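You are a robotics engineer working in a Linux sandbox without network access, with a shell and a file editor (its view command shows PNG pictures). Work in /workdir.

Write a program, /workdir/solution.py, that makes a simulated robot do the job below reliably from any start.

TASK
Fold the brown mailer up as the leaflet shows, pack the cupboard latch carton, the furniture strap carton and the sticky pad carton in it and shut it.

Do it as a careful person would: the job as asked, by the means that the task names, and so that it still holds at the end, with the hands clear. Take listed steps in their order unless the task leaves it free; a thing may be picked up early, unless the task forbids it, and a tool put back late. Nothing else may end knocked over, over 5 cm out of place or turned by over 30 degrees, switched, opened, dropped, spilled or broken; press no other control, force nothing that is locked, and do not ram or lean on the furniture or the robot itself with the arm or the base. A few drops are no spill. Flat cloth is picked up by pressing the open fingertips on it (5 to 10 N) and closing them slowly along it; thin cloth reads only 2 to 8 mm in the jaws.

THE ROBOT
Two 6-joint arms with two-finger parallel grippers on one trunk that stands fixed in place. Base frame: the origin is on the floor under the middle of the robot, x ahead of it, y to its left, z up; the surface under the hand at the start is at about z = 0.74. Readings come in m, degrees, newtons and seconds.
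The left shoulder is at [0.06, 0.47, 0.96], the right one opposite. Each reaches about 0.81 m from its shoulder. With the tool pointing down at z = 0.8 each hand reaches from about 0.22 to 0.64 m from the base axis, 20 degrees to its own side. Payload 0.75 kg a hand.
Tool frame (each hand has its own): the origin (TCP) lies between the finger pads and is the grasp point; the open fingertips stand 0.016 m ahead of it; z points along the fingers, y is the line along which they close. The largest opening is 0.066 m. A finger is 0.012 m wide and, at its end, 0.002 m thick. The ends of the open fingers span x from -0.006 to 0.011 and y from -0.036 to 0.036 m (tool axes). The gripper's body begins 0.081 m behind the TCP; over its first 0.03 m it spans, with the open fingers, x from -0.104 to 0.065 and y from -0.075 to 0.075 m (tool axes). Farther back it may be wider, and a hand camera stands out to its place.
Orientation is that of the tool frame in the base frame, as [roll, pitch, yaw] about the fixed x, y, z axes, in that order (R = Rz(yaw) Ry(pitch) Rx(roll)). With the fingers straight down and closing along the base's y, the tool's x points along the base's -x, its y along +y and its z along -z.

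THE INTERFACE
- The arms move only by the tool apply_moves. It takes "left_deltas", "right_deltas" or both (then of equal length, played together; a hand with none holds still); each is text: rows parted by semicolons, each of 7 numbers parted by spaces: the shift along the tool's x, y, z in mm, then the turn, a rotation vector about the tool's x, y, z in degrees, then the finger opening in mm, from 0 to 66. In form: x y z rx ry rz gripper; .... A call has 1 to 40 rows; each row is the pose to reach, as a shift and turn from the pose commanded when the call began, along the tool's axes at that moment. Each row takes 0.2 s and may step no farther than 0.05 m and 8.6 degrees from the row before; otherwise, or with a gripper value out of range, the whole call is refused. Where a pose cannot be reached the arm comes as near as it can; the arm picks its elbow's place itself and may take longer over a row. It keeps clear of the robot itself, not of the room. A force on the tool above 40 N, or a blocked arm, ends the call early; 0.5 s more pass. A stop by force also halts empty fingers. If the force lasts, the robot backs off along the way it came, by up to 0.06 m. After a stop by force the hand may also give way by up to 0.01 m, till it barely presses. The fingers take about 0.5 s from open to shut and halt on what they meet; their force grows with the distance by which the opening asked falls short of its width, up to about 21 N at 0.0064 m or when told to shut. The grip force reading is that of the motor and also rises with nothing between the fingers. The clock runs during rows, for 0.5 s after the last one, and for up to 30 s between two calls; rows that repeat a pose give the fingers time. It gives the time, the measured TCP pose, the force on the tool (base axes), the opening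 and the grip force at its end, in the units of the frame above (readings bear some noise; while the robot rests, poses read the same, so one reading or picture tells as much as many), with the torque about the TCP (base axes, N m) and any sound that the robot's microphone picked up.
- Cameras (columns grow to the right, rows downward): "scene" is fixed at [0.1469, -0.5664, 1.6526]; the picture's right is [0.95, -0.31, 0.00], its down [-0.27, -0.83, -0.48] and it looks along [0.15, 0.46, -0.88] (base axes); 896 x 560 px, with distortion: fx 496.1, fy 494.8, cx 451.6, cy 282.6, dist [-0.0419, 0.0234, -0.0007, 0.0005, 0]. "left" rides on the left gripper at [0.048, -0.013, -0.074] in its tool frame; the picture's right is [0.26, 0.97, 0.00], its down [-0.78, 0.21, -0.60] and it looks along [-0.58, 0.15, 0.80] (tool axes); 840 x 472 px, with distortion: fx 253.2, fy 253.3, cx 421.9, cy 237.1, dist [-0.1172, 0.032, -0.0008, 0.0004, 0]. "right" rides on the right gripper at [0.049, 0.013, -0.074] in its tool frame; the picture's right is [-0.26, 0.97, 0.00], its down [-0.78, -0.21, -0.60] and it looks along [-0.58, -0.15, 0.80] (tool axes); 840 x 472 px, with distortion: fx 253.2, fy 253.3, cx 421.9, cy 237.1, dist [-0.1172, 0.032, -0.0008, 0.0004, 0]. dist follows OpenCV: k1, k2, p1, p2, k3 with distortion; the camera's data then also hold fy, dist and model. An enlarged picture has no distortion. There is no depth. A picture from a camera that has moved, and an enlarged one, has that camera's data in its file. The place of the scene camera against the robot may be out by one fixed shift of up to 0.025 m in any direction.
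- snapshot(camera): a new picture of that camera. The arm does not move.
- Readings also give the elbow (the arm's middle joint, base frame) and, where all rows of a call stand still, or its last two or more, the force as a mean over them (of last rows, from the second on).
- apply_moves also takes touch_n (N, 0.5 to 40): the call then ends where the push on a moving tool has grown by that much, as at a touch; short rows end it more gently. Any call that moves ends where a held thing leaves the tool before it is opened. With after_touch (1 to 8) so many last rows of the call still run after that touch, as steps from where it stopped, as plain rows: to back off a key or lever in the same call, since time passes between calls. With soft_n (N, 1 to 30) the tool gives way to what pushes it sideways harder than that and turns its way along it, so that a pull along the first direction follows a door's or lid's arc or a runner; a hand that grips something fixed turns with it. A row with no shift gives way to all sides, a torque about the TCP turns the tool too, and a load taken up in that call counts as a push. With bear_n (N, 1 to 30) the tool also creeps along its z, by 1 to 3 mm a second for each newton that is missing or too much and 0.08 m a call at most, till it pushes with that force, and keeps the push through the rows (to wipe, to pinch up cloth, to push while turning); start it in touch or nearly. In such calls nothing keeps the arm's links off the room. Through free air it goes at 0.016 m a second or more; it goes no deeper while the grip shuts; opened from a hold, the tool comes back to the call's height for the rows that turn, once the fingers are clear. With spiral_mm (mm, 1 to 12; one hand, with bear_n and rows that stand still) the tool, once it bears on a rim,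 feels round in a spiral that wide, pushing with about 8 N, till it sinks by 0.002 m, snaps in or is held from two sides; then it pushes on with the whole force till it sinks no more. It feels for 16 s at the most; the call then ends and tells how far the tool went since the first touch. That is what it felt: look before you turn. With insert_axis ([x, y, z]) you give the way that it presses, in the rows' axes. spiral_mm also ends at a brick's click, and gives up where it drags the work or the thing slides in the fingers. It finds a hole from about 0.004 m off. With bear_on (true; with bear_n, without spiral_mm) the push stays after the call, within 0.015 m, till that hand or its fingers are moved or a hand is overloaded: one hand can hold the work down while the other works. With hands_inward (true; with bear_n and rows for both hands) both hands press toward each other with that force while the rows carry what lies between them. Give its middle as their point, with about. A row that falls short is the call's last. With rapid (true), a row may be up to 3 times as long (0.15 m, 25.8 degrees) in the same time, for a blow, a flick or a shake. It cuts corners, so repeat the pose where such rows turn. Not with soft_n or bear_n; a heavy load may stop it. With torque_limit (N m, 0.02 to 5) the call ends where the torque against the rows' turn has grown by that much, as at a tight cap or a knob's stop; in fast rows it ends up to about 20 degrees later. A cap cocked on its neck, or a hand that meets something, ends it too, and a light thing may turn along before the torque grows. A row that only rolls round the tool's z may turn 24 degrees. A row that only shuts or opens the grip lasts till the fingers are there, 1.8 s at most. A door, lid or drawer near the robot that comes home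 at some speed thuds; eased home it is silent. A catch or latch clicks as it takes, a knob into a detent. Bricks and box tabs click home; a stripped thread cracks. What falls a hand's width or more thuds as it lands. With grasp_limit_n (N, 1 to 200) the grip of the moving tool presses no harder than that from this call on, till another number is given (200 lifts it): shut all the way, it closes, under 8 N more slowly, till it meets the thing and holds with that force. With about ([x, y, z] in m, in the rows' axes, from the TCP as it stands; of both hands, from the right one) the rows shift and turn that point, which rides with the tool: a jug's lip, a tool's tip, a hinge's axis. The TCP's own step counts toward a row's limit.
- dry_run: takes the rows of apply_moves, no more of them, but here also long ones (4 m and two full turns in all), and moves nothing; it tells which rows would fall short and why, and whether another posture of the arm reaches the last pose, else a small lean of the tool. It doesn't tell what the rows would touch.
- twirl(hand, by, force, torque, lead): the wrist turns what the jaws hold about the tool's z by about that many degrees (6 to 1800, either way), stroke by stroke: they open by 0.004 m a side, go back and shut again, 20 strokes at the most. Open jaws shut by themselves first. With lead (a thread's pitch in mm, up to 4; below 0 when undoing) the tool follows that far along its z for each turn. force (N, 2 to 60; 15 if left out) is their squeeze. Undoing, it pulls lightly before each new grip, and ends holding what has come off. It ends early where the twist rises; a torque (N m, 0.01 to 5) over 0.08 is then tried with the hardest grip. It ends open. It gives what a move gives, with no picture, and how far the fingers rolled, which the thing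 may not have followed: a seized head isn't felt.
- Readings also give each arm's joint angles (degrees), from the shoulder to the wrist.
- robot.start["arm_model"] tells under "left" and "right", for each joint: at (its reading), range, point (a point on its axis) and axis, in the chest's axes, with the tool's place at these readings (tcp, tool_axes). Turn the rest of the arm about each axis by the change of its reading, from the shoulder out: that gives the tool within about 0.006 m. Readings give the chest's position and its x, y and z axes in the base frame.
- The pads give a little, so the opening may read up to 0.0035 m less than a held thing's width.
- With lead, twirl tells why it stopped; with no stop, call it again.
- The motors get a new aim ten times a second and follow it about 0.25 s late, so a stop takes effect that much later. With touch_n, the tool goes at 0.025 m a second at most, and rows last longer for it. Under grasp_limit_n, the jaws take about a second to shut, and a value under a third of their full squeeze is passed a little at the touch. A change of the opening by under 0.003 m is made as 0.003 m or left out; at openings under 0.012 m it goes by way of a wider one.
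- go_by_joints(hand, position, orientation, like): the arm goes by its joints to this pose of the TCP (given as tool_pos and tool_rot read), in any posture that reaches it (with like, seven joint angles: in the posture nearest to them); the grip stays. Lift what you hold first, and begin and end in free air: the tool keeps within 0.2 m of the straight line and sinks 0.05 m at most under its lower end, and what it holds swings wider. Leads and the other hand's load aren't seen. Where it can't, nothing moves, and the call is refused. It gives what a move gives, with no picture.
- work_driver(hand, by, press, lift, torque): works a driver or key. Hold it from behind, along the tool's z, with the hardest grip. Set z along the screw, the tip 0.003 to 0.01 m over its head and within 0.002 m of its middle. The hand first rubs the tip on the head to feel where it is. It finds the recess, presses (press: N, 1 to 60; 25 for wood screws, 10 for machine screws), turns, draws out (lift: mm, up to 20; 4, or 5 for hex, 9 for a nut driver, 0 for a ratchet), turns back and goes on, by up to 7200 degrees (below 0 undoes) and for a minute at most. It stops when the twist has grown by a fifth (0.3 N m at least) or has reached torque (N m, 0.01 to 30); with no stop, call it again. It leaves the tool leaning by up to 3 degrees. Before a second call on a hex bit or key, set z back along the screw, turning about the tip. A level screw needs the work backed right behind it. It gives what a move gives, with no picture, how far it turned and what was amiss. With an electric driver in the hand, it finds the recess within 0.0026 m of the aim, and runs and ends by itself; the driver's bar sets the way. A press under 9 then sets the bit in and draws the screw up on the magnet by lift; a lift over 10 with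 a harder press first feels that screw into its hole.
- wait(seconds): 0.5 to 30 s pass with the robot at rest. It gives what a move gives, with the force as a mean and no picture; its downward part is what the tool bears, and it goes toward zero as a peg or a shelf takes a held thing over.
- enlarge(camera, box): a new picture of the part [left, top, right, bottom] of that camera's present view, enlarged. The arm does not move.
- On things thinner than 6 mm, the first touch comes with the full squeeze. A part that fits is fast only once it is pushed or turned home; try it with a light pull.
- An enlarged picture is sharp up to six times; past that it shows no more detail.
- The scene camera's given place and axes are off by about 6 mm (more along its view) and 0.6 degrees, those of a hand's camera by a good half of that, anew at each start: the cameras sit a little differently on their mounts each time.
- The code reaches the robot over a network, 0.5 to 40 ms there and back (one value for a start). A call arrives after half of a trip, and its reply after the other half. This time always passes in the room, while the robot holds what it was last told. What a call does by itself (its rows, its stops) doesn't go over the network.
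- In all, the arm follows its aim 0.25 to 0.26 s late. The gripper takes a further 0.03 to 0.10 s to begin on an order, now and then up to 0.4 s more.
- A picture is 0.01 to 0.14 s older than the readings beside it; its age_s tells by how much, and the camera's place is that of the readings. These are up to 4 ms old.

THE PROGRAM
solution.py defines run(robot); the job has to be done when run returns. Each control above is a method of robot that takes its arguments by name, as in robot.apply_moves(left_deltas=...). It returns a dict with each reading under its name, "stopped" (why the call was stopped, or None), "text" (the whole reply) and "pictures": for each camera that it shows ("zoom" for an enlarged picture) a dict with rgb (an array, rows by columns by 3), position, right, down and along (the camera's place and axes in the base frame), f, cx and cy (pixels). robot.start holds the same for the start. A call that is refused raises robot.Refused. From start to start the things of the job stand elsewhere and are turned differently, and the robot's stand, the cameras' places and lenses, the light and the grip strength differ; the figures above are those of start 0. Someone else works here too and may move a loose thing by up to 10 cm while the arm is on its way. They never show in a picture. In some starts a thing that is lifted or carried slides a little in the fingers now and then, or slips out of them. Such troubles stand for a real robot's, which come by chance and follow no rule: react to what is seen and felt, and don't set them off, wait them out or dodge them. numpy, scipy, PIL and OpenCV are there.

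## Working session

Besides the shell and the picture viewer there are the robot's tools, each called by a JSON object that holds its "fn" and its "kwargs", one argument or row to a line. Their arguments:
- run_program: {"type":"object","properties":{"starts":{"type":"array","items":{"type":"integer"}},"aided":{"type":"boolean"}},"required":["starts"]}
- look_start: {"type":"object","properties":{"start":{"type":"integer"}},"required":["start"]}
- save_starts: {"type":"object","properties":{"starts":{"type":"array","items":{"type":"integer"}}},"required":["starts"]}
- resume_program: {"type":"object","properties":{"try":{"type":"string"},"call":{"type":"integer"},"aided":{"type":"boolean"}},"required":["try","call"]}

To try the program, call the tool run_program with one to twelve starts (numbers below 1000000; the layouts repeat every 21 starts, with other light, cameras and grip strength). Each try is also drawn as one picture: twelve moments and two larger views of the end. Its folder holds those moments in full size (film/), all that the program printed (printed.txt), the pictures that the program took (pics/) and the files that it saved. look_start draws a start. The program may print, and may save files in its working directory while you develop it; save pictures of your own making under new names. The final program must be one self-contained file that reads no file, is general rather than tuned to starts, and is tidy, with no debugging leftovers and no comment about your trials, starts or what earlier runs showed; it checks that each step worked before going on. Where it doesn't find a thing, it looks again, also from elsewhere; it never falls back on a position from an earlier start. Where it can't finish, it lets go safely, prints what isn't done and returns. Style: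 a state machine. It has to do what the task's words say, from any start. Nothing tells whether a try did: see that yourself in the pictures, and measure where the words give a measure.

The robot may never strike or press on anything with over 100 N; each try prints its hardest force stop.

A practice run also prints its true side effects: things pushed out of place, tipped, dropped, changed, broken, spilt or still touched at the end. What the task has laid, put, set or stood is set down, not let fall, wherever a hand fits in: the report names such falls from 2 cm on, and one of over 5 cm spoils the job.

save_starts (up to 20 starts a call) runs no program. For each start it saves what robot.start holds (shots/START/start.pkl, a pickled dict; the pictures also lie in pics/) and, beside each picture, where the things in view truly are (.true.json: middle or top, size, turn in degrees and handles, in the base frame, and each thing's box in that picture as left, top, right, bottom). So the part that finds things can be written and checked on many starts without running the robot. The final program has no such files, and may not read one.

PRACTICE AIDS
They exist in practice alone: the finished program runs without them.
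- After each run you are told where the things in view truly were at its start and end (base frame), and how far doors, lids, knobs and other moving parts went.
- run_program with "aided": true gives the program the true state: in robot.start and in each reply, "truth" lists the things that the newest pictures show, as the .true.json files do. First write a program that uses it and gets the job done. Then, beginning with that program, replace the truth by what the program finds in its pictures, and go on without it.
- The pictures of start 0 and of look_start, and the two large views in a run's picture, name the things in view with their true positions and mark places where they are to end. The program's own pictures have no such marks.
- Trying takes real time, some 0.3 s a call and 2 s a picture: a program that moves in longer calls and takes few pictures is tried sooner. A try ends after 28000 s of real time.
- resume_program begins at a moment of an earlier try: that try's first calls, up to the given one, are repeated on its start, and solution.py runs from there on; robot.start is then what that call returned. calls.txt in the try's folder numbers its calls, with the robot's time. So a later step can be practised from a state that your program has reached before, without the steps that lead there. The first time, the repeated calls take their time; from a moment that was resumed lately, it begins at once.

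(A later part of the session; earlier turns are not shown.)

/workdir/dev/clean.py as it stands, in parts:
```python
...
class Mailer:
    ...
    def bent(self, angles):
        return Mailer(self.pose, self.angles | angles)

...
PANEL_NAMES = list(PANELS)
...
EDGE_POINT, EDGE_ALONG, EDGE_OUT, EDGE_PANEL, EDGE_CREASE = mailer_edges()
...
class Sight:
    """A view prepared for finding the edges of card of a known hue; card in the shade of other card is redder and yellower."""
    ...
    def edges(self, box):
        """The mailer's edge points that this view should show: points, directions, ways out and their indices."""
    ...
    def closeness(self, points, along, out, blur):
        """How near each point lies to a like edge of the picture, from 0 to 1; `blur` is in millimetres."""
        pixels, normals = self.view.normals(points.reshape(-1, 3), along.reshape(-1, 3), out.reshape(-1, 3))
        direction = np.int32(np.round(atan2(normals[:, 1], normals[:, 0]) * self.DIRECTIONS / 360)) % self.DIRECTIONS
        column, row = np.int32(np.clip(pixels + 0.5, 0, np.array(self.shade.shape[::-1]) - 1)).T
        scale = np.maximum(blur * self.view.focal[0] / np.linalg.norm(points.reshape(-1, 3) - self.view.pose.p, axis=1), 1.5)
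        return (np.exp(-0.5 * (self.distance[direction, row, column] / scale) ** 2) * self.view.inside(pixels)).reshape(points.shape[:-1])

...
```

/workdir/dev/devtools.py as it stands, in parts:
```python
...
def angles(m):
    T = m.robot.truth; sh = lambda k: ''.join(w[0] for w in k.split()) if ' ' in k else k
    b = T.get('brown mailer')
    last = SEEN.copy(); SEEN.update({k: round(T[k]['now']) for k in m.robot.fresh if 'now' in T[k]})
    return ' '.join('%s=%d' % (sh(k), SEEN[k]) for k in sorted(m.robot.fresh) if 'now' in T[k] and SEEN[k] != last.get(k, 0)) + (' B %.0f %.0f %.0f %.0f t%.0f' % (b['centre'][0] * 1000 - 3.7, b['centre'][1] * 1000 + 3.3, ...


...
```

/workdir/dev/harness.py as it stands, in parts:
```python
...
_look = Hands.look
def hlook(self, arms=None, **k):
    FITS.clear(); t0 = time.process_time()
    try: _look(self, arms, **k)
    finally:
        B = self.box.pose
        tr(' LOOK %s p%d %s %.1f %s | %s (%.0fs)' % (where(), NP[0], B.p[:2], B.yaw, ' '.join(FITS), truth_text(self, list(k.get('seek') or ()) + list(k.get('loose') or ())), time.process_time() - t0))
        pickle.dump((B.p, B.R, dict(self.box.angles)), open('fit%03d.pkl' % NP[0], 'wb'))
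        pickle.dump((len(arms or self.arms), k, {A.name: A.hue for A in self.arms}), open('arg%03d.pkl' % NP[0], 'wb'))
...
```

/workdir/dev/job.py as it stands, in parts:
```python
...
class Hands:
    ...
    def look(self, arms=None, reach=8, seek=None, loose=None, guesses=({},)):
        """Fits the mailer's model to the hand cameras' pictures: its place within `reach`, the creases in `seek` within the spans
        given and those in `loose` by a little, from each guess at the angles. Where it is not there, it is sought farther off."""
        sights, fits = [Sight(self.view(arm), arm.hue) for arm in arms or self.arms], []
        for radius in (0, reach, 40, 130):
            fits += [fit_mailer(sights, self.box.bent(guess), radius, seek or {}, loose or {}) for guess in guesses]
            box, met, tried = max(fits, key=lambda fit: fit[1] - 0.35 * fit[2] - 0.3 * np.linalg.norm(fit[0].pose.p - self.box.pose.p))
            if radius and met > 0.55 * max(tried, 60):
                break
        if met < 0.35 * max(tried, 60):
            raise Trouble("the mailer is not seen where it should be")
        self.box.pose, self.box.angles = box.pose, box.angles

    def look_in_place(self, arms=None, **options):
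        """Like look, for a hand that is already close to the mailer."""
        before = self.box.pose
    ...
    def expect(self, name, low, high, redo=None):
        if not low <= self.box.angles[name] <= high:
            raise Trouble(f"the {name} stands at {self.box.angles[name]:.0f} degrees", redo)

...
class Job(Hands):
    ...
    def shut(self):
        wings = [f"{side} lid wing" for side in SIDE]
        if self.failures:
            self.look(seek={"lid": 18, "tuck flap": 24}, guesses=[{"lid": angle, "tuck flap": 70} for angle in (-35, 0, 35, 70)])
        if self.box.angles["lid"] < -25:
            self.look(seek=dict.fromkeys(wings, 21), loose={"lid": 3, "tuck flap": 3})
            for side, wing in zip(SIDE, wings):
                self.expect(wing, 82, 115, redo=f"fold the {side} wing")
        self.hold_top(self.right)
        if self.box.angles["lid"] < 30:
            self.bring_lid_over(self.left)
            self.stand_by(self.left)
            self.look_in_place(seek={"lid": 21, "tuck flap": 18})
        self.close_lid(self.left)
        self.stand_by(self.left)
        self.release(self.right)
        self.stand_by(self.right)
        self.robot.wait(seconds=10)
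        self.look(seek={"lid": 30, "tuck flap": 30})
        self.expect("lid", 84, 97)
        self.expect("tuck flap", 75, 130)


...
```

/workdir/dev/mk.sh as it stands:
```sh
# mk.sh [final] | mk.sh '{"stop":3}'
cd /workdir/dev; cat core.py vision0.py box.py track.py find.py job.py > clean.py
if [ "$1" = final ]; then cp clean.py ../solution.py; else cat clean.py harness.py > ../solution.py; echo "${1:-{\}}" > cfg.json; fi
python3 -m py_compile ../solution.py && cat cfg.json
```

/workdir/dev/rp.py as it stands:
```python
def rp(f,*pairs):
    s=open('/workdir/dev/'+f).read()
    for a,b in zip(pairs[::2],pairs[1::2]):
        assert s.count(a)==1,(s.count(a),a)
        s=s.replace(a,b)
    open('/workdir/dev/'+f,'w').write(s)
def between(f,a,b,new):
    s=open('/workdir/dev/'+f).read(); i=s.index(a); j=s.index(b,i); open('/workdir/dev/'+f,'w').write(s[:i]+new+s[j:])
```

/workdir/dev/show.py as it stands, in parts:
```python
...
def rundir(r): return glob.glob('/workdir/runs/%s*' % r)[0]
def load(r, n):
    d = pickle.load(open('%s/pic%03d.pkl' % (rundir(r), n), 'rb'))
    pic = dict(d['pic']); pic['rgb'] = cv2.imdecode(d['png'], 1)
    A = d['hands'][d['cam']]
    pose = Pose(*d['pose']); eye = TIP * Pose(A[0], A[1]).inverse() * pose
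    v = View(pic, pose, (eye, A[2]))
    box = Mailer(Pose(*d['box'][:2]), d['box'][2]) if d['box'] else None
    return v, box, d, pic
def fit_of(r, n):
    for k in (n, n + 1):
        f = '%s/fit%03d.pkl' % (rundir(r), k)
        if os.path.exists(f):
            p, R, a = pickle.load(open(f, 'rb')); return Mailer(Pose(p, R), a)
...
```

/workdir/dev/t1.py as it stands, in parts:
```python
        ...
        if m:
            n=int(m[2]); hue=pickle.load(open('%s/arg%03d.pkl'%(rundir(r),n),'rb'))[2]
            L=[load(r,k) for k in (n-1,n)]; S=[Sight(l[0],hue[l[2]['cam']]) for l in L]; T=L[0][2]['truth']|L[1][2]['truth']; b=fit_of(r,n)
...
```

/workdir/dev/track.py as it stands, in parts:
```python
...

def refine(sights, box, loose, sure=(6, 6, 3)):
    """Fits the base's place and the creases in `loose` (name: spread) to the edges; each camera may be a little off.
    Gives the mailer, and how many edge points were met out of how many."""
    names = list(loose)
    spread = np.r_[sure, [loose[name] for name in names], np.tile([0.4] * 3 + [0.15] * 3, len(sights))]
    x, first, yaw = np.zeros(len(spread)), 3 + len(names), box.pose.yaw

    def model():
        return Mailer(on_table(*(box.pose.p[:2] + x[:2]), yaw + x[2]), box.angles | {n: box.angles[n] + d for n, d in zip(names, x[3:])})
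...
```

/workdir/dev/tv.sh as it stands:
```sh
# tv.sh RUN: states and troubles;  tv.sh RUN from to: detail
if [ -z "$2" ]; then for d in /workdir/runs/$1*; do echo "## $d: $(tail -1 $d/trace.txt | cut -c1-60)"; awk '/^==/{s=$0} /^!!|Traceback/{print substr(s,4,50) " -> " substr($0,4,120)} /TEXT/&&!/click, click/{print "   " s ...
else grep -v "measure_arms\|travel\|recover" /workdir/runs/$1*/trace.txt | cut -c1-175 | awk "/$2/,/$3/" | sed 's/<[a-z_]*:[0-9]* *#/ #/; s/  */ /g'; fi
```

View /workdir/v/a.png

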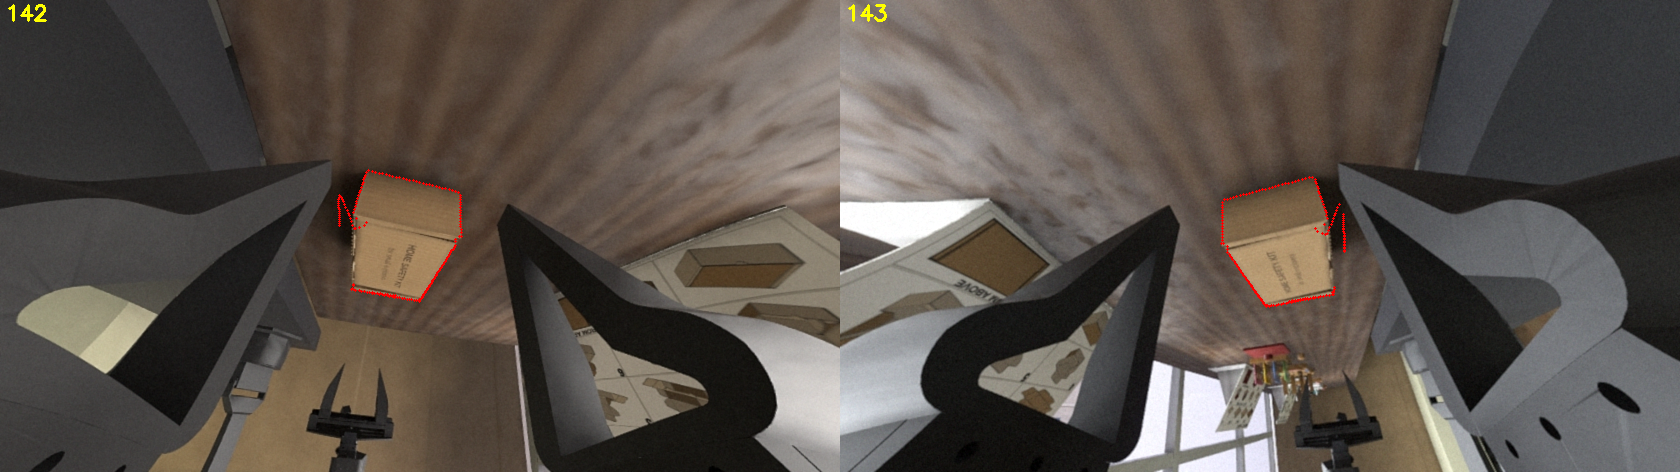

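```bash
cd /workdir/dev; awk '/^def refine/{exit} {print}' track.py; grep -n "def card_hue" -A14 vision0.py track.py find.py | head -30; sh tv.sh 079_start305 "== pack the cupboard" "== pack the furn" | grep CARTON
```

```text
# ---------------------------------------------------------------- following the mailer in pictures

PANEL_NAMES = list(PANELS)
CREASE_NAMES = list(CREASES)
BROWN = (0.15, 0.19)


def depth_in(corners, points):
    """How deep the points lie inside a convex, clockwise polygon."""
    inward = unit(np.roll(corners, -1, 0) - corners) @ [[0, -1], [1, 0]]
    return (points @ inward.T - np.sum(corners * inward, 1)).min(-1)


def hangs_on(name, crease):
    return name == crease or (name != "base" and hangs_on(CREASES[name][0], crease))


def mailer_edges():
    """Points on the cut edges and on both sides of each crease: place, direction, way out, panel and crease (-1 for a cut)."""
    points, along, outward = (a[:, :2] for a in BLANK_EDGES)
    panel = np.argmax([depth_in(PANELS[name], points - 1.5 * outward) for name in PANEL_NAMES], 0)
    parts = [(points, along, outward, panel, np.full(len(points), -1))]
    for index, (name, (parent, at, out)) in enumerate(CREASES.items()):
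        ends = PANELS[name][np.abs((PANELS[name] - at) @ out) < 0.1]
        points, along = along_edges(ends, 4.0)
        for owner, sign in ((parent, 1), (name, -1)):
            parts.append((points, along, np.tile(vec(*out) * sign, (len(points), 1)),
                          np.full(len(points), PANEL_NAMES.index(owner)), np.full(len(points), index)))
    return [np.concatenate(p) for p in zip(*parts)]


EDGE_POINT, EDGE_ALONG, EDGE_OUT, EDGE_PANEL, EDGE_CREASE = mailer_edges()
MOVES_WITH = {crease: np.array([hangs_on(name, crease) for name in PANEL_NAMES]) for crease in CREASES}


def hues(view):
    """How red and how yellow each pixel is, whatever its brightness."""
    soft = cv2.GaussianBlur(np.log(view.smooth + 4), (0, 0), 1.0)
    return soft[..., :2] - soft[..., 1:]


def card_hue(views, box):
    """The hue that the flat blank has in one camera's views."""
    inner = box.pose([(*(corner + 2 * corners.mean(0)) / 3, CARD) for corners in PANELS.values() for corner in corners])
    seen = [sample(hues(view), view.pixels(inner))[view.shows(inner)] for view in views]
    return np.median(np.vstack([BROWN, *seen]), 0)


class Sight:
    """A view prepared for finding the edges of card of a known hue; card in the shade of other card is redder and yellower."""
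    DIRECTIONS = 16

    def __init__(self, view, hue):
        self.view, self.shade = view, np.log(view.smooth[..., :2] + 4).mean(-1)
        red, yellow = np.moveaxis(hues(view) - hue, -1, 0)
        stray = np.abs(red - 0.55 * np.maximum(yellow, 0))
        self.card = np.float32(np.clip((yellow + 0.08) / 0.04, 0, 1) * np.clip((0.11 - stray) / 0.04, 0, 1) * (yellow < 0.55))
        self.distance = self.edge_distances()

    def edge_distances(self):
        """For each direction, the distance to the nearest edge that has card behind it."""
        dx, dy = (cv2.Sobel(self.shade, cv2.CV_32F, *order) / 8 for order in ((1, 0), (0, 1)))
        rows, columns = np.nonzero(cv2.Canny(np.int16(dx * 10000), np.int16(dy * 10000), 250, 450, L2gradient=True))
        pixels, normals = np.c_[columns, rows], unit(np.c_[dx[rows, columns], dy[rows, columns]])
        maps = np.ones((self.DIRECTIONS, *self.shade.shape), np.uint8)
        for out in (normals, -normals) if len(rows) else ():
            backed = self.card[tuple(np.clip(np.int32(pixels - 3 * out + 0.5), 0, np.array(self.shade.shape[::-1]) - 1).T[::-1])] > 0.5
            direction = atan2(out[:, 1], out[:, 0]) * self.DIRECTIONS / 360
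            for nearby in (np.floor(direction), np.ceil(direction)):
                maps[nearby[backed].astype(int) % self.DIRECTIONS, rows[backed], columns[backed]] = 0
        return np.array([cv2.distanceTransform(m, cv2.DIST_L2, 3) for m in maps])

    def edges(self, box):
        """The mailer's edge points that this view should show: points, directions, ways out and their indices."""
        poses = [box.panel(name) for name in PANEL_NAMES]
        R, p = np.array([q.R for q in poses])[EDGE_PANEL], np.array([q.p for q in poses])[EDGE_PANEL]
        eye = self.view.pose.p
        above = np.sum((eye - p) * R[:, :, 2], 1) > CARD / 2
        points, along, out = (np.einsum("nij,nj->ni", R[:, :, :2], flat) for flat in (EDGE_POINT, EDGE_ALONG, EDGE_OUT))
        points = points + p + R[:, :, 2] * (CARD * above)[:, None]
        bent = np.array([abs(box.angles[name]) > 35 for name in CREASE_NAMES] + [True])[EDGE_CREASE]
        facing = np.abs(np.sum(unit(points - eye) * R[:, :, 2], 1)) > 0.15
        index = np.flatnonzero(bent & facing & self.view.shows(points) & self.view.shows(points + 2 * out))
        covered, backed = np.zeros(len(index), bool), np.zeros(len(index), bool)
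        for k, (name, pose) in enumerate(zip(PANEL_NAMES, poses)):
            local = pose.inverse()
            start = local(eye)
            for reach in (-2.5, 2.5):
                rays = local(points[index] + reach * out[index]) - start
                t = (CARD / 2 - start[2]) / np.where(np.abs(rays[:, 2]) < 1e-6, 1e-6, rays[:, 2])
                hit = (EDGE_PANEL[index] != k) & (t > 0) & (depth_in(PANELS[name], start[:2] + rays[:, :2] * t[:, None]) > 0)
                covered |= hit & (t < 1) & ((reach < 0) | (t < 0.96))
                backed |= hit & (reach > 0)
        index = index[~covered & ~(backed & (EDGE_CREASE[index] >= 0))]
        return points[index], along[index], out[index], index

    def closeness(self, points, along, out, blur):
        """How near each point lies to a like edge of the picture, from 0 to 1; `blur` is in millimetres."""
        pixels, normals = self.view.normals(points.reshape(-1, 3), along.reshape(-1, 3), out.reshape(-1, 3))
        direction = np.int32(np.round(atan2(normals[:, 1], normals[:, 0]) * self.DIRECTIONS / 360)) % self.DIRECTIONS
        column, row = np.int32(np.clip(pixels + 0.5, 0, np.array(self.shade.shape[::-1]) - 1)).T
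        scale = np.maximum(blur * self.view.focal[0] / np.linalg.norm(points.reshape(-1, 3) - self.view.pose.p, axis=1), 1.5)
        return (np.exp(-0.5 * (self.distance[direction, row, column] / scale) ** 2) * self.view.inside(pixels)).reshape(points.shape[:-1])

    def steps(self, pixels, normals, radius):
        """Where along each normal the card most likely ends, and how clearly."""
        s = np.arange(-radius - 3, radius + 3.01, 0.5)
        line = pixels[:, None] + normals[:, None] * s[:, None]
        shade, card = sample(self.shade, line), sample(self.card, line)
        drop = shade[:, 3:-9] - shade[:, 9:-3]
        strength, s = np.where(drop > 0, drop, -0.6 * drop) * card[:, :-12], s[6:-6]
        k = np.clip(np.argmax(np.sqrt(strength) * np.exp(-0.7 * (s / radius) ** 2), 1), 1, len(s) - 2)
        before, peak, after = (strength[np.arange(len(k)), k + i] for i in (-1, 0, 1))
        return s[k] + 0.25 * np.clip((before - after) / np.minimum(before - 2 * peak + after, -1e-6), -2, 2), peak


def seek_base(sights, box, reach, swivel):
    """The best place of the whole mailer on a grid around the one supposed."""
    step = max(reach / 6, 1.5)
    shifts = np.array([(a, b, 0) for a in np.arange(-6, 7) for b in np.arange(-6, 7) if a * a + b * b < 42]) * step
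    turns = np.linspace(-swivel, swivel, 2 * int(np.ceil(2.2 * swivel / step)) + 1)
    score = np.zeros((len(turns), len(shifts)))
    for sight in sights:
        points, along, out, index = (a[::2] for a in sight.edges(box))
        for k, angle in enumerate(turns if len(index) else ()):
            R = rot_z(angle)
            moved = (points - box.pose.p) @ R.T + box.pose.p + shifts[:, None]
            score[k] += sight.closeness(moved, *(np.broadcast_to(v @ R.T, moved.shape) for v in (along, out)), 0.7 * step).sum(1)
    k, j = np.unravel_index(np.argmax(score * (1 - 0.05 * np.sum(shifts ** 2, 1) / (6 * step) ** 2)), score.shape)
    return Mailer(box.pose.nudged(np.r_[shifts[j], 0, 0, turns[k]]), box.angles)


def seek_angle(sights, box, crease, span):
    """The angle of one crease, within `span` of the one supposed, at which most edges are met."""
    def score(angle):
        total = -0.01 * abs(angle - box.angles[crease])
        for sight in sights:
            points, along, out, index = sight.edges(box.bent({crease: angle}))
            if len(index):
                total += np.sum(sight.closeness(points, along, out, 2.0) - 0.3)
        return total

    return box.bent({crease: max(box.angles[crease] + np.linspace(-span, span, 2 * int(span / 3) + 1), key=score)})


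track.py:44:def card_hue(views, box):
track.py-45-    """The hue that the flat blank has in one camera's views."""
track.py-46-    inner = box.pose([(*(corner + 2 * corners.mean(0)) / 3, CARD) for corners in PANELS.values() for corner in corners])
track.py-47-    seen = [sample(hues(view), view.pixels(inner))[view.shows(inner)] for view in views]
track.py-48-    return np.median(np.vstack([BROWN, *seen]), 0)
track.py-49-
track.py-50-
track.py-51-class Sight:
track.py-52-    """A view prepared for finding the edges of card of a known hue; card in the shade of other card is redder and yellower."""
track.py-53-    DIRECTIONS = 16
track.py-54-
track.py-55-    def __init__(self, view, hue):
track.py-56-        self.view, self.shade = view, np.log(view.smooth[..., :2] + 4).mean(-1)
track.py-57-        red, yellow = np.moveaxis(hues(view) - hue, -1, 0)
track.py-58-        stray = np.abs(red - 0.55 * np.maximum(yellow, 0))
 CARTON p122 clc [455.1 361.1 740. ] -180 h17 mis 1.0 | true [461. 364. 748.] -180 t0
 CARTON p126 clc None | true [529. 423. 748.] -179 t0
 CARTON p127 clc [533.2 417.9 740. ] 6 h17 mis 4.5 | true [529. 423. 748.] -179 t0
 CARTON p128 clc [523.5 419.7 740. ] 1 h17 mis 0.7 | true [529. 423. 748.] -179 t0
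 CARTON p131 clc [339.3 -4. 736.7] 90 h17 mis 0.8 | true [346. 4. 751.] 90 t0
```

```bash
cd /workdir/dev; cat > tk.py <<'E'
from show import *
import re
def share(sights, box, name):
    out = []
    for sight in sights:
        points, along, o, index = sight.edges(box)
        own = (EDGE_PANEL[index] == PANEL_NAMES.index(name)) & (EDGE_CREASE[index] < 0)
        if own.any(): out += list(sight.closeness(points[own], along[own], o[own], 2.0))
    return len(out), round(float(np.mean(out)), 2) if out else 0
for f in sorted(glob.glob('/workdir/runs/0[67][0-9]_*/trace.txt')):
    r = f.split('/')[-2]
    for l in open(f):
        m = re.match(r' LOOK (shut:1[28]|tuck:\d+) p(\d+)', l)
        if not m or (m[1].startswith('tuck') and m[1] != 'tuck:8'): continue
        n = int(m[2])
        try:
            hue = pickle.load(open('%s/arg%03d.pkl' % (rundir(r), n), 'rb'))[2]; box = fit_of(r, n)
            L = [load(r, k) for k in (n - 1, n)]
        except Exception as e: continue
        S = [Sight(v, hue[d['cam']]) for v, _, d, _ in L]
        if m[1] == 'shut:18': print(r, m[1], 'lid %.0f tuck %.0f' % (box.angles['lid'], box.angles['tuck flap']), share(S, box, 'tuck flap'), 'max outside', max((share(S, box.bent({'tuck flap': a}), 'tuck flap')[::-1], a) for a in range(60, 76, 3)))
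        else: print(r, m[1], share(S, box, 'tuck flap'), end='; ')
E
python3 tk.py | sed 's/_start/:/g' | cut -c1-170
```

```text
067:21 tuck:8 (113, 0.86); 067:21 shut:12 (60, 0.92); 067:21 shut:18 lid 87 tuck 102 (4, 0.31) max outside ((0.28, 11), 69)
067:23 tuck:8 (101, 0.75); 067:23 shut:12 (66, 0.85); 067:23 shut:18 lid 87 tuck 100 (2, 0.53) max outside ((0.61, 20), 66)
067:23 shut:18 lid 87 tuck 101 (4, 0.54) max outside ((0.43, 24), 66)
067:23 shut:18 lid 87 tuck 107 (4, 0.36) max outside ((0.54, 26), 66)
067:26 tuck:8 (105, 0.83); 067:26 shut:12 (60, 0.93); 067:26 shut:18 lid 87 tuck 64 (51, 0.52) max outside ((0.57, 60), 63)
067:26 shut:18 lid 87 tuck 105 (4, 0.68) max outside ((0.62, 52), 63)
067:9 tuck:8 (108, 0.9); 067:9 shut:12 (60, 0.91); 067:9 shut:18 lid 87 tuck 99 (1, 0.74) max outside ((0.07, 28), 66)
069:37 tuck:8 (99, 0.86); 069:37 shut:12 (65, 0.89); 069:37 shut:18 lid 87 tuck 105 (4, 0.83) max outside ((0.63, 5), 69)
069:43 tuck:8 (111, 0.7); 069:43 shut:12 (63, 0.84); 069:43 shut:18 lid 87 tuck 90 (0, 0) max outside ((0.37, 32), 66)
069:46 tuck:8 (104, 0.88); 069:46 shut:12 (60, 0.71); 069:46 shut:18 lid 87 tuck 96 (0, 0) max outside ((0.32, 10), 69)
069:49 tuck:8 (111, 0.89); 069:49 shut:12 (60, 0.84); 069:49 shut:18 lid 87 tuck 99 (2, 0.52) max outside ((0.2, 67), 63)
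069:56 tuck:8 (101, 0.88); 069:56 shut:12 (60, 0.81); 069:56 shut:18 lid 87 tuck 90 (0, 0) max outside ((0.13, 51), 63)
070:44 tuck:8 (101, 0.82); 070:44 shut:12 (60, 0.89); 070:44 shut:18 lid 87 tuck 104 (4, 0.56) max outside ((0.46, 28), 66)
070:48 tuck:8 (100, 0.8); 070:48 shut:12 (60, 0.87); 070:48 shut:18 lid 87 tuck 100 (4, 0.67) max outside ((0.66, 20), 66)
070:52 tuck:8 (97, 0.85); 070:52 shut:12 (63, 0.83); 070:52 shut:18 lid 87 tuck 95 (2, 0.34) max outside ((0.83, 5), 72)
070:54 tuck:8 (101, 0.89); 070:54 shut:12 (60, 0.9); 070:54 shut:18 lid 87 tuck 63 (52, 0.57) max outside ((0.6, 57), 63)
070:54 shut:18 lid 87 tuck 90 (0, 0) max outside ((0.6, 52), 63)
070:57 tuck:8 (98, 0.89); 070:57 shut:12 (60, 0.78); 070:57 shut:18 lid 87 tuck 102 (4, 0.26) max outside ((0.22, 47), 63)
070:59 tuck:8 (107, 0.89); 070:59 shut:12 (60, 0.87); 070:59 shut:18 lid 87 tuck 106 (4, 0.83) max outside ((0.27, 8), 69)
079:300 tuck:8 (105, 0.76); 079:300 shut:12 (60, 0.89); 079:300 shut:18 lid 87 tuck 99 (2, 0.41) max outside ((0.61, 55), 63)
079:301 tuck:8 (108, 0.85); 079:301 shut:12 (64, 0.93); 079:301 shut:18 lid 87 tuck 99 (0, 0) max outside ((0.67, 21), 66)
079:302 tuck:8 (110, 0.9); 079:302 shut:12 (60, 0.84); 079:302 shut:18 lid 87 tuck 84 (0, 0) max outside ((0.73, 8), 72)
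079:303 tuck:8 (111, 0.87); 079:303 shut:12 (60, 0.95); 079:303 shut:18 lid 87 tuck 62 (66, 0.59) max outside ((0.74, 4), 69)
079:303 shut:18 lid 87 tuck 98 (2, 0.36) max outside ((0.58, 8), 69)
079:304 tuck:8 (100, 0.84); 079:304 shut:12 (60, 0.82); 079:304 shut:18 lid 87 tuck 84 (0, 0) max outside ((0.38, 24), 66)
079:305 tuck:8 (104, 0.87); 079:305 shut:12 (68, 0.86); 079:305 shut:18 lid 87 tuck 99 (2, 0.27) max outside ((0.55, 17), 66)
```

```bash
cd /workdir/dev; cp track.py track_v1.py; cat > e.py <<'E'
from rp import *
rp('track.py', '''def refine(sights, box, loose, sure=(6, 6, 3)):''', '''def in_sight(sights, box, name):
    """Whether most of a flap's cut edge shows where the model has it; a shadow's rim fits only a part of it."""
    met = []
    for sight in sights:
        points, along, out, index = sight.edges(box)
        own = (EDGE_PANEL[index] == PANEL_NAMES.index(name)) & (EDGE_CREASE[index] < 0)
        if own.any():
            met.extend(sight.closeness(points[own], along[own], out[own], 2.0))
    return sum(met) > 0.66 * len(met)


def refine(sights, box, loose, sure=(6, 6, 3)):''')
rp('job.py', '''        self.box.pose, self.box.angles = box.pose, box.angles

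    def look_in_place''', '''        self.box.pose, self.box.angles = box.pose, box.angles
        return sights

    def look_in_place''', '''        self.look(seek={"lid": 30, "tuck flap": 30})
        self.expect("lid", 84, 97)
        self.expect("tuck flap", 75, 130)
''', '''        sights = self.look(seek={"lid": 30, "tuck flap": 30})
        self.expect("lid", 84, 97)
        if in_sight(sights, self.box, "tuck flap"):
            self.expect("tuck flap", 75, 130)
''')
rp('harness.py', "try: _look(self, arms, **k)", "try: return _look(self, arms, **k)")
E
python3 e.py; sh mk.sh final; diff final_v1.py ../solution.py; python3 -m pyflakes ../solution.py 2>/dev/null; grep -n "open(\|pickle\|truth\|/workdir" ../solution.py; cp ../solution.py final_v2.py
```

```text
{"tries":4}
792a793,803
> def in_sight(sights, box, name):
>     """Whether most of a flap's cut edge shows where the model has it; a shadow's rim fits only a part of it."""
>     met = []
>     for sight in sights:
>         points, along, out, index = sight.edges(box)
>         own = (EDGE_PANEL[index] == PANEL_NAMES.index(name)) & (EDGE_CREASE[index] < 0)
>         if own.any():
>             met.extend(sight.closeness(points[own], along[own], out[own], 2.0))
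>     return sum(met) > 0.66 * len(met)
> 
> 
1107a1119
>         return sights
1217c1229
<             tips = np.array([box.panel(f"{arm.name} {end} ear")((113.5 * ENDS[end], 131 * side, CARD / 2)) for end in ends])
---
>             tips = np.array([box.panel(f"{arm.name} {end} ear")((113.5 * ENDS[end], 131 * side, CARD)) for end in ends])
1382,1383c1394,1395
<         def at(angle, beyond, below):
<             point = box.bent({outer: angle}).panel(inner)((-3, side * (234.8 + beyond), -below))
---
>         def at(angle, beyond, below=0, height=None):
>             x, y, z = box.bent({outer: angle}).panel(inner)((-3, side * (234.8 + beyond), -below))
1385c1397
<             return Way(finger_at(np.maximum(point, (-np.inf, -np.inf, TABLE + 2.5)), axes, 40, box.pose.R @ Y * side), 40)
---
>             return Way(finger_at(vec(x, y, TABLE + height if height else z), axes, 40, box.pose.R @ Y * side), 40)
1390c1402
<         self.go(arm, Way(at(start, 15, 0).pose.shifted(30 * Z), 40, roomy=True), at(start, 15, 9))
---
>         self.go(arm, Way(at(start, 18).pose.shifted(30 * Z), 40, roomy=True), at(start, 18, height=10), at(start, 18, height=3.5))
1392c1404
<         self.work(arm, at(start, -12, 9), *[at(angle, -14, 6) for angle in (8, 20, 32, 44, 56) if angle > start], step=8)
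---
>         self.work(arm, at(start, -11, height=3.5), *[at(angle, -14, 6) for angle in (8, 20, 32, 44, 56) if angle > start], step=8)
1430,1432c1442,1443
<             self.work(arm, fork(90, 22, 0, -7, step=3), fork(90, 15, 0, -7, 0, 7, dwell=2), step=1, grasp_limit_n=TAB_GRIP)
<             if self.motion.clicks < 2:
<                 self.work(arm, fork(90, 15, 0, -7, 0, 10, dwell=2), step=3, grasp_limit_n=FULL_GRIP)
---
>             self.work(arm, fork(90, 22, 0, -7, 0, 3, dwell=2), step=3, grasp_limit_n=FULL_GRIP)
>             self.work(arm, Way(dwell=1), fork(90, 13, 0, -7, 0, 9, dwell=2), step=1, grasp_limit_n=TAB_GRIP)
1787c1798
<                       guesses=[dict(zip(creases, angles)) for angles in (SPRUNG, RAISED, FLAT)])
---
>                       guesses=[dict(zip(creases, angles)) for angles in (ROLLED, SPRUNG, RAISED, FLAT)])
1866c1877
<         self.look(seek={"lid": 30, "tuck flap": 30})
---
>         sights = self.look(seek={"lid": 30, "tuck flap": 30})
1868c1879,1880
<         self.expect("tuck flap", 75, 130)
---
>         if in_sight(sights, self.box, "tuck flap"):
>             self.expect("tuck flap", 75, 130)
```

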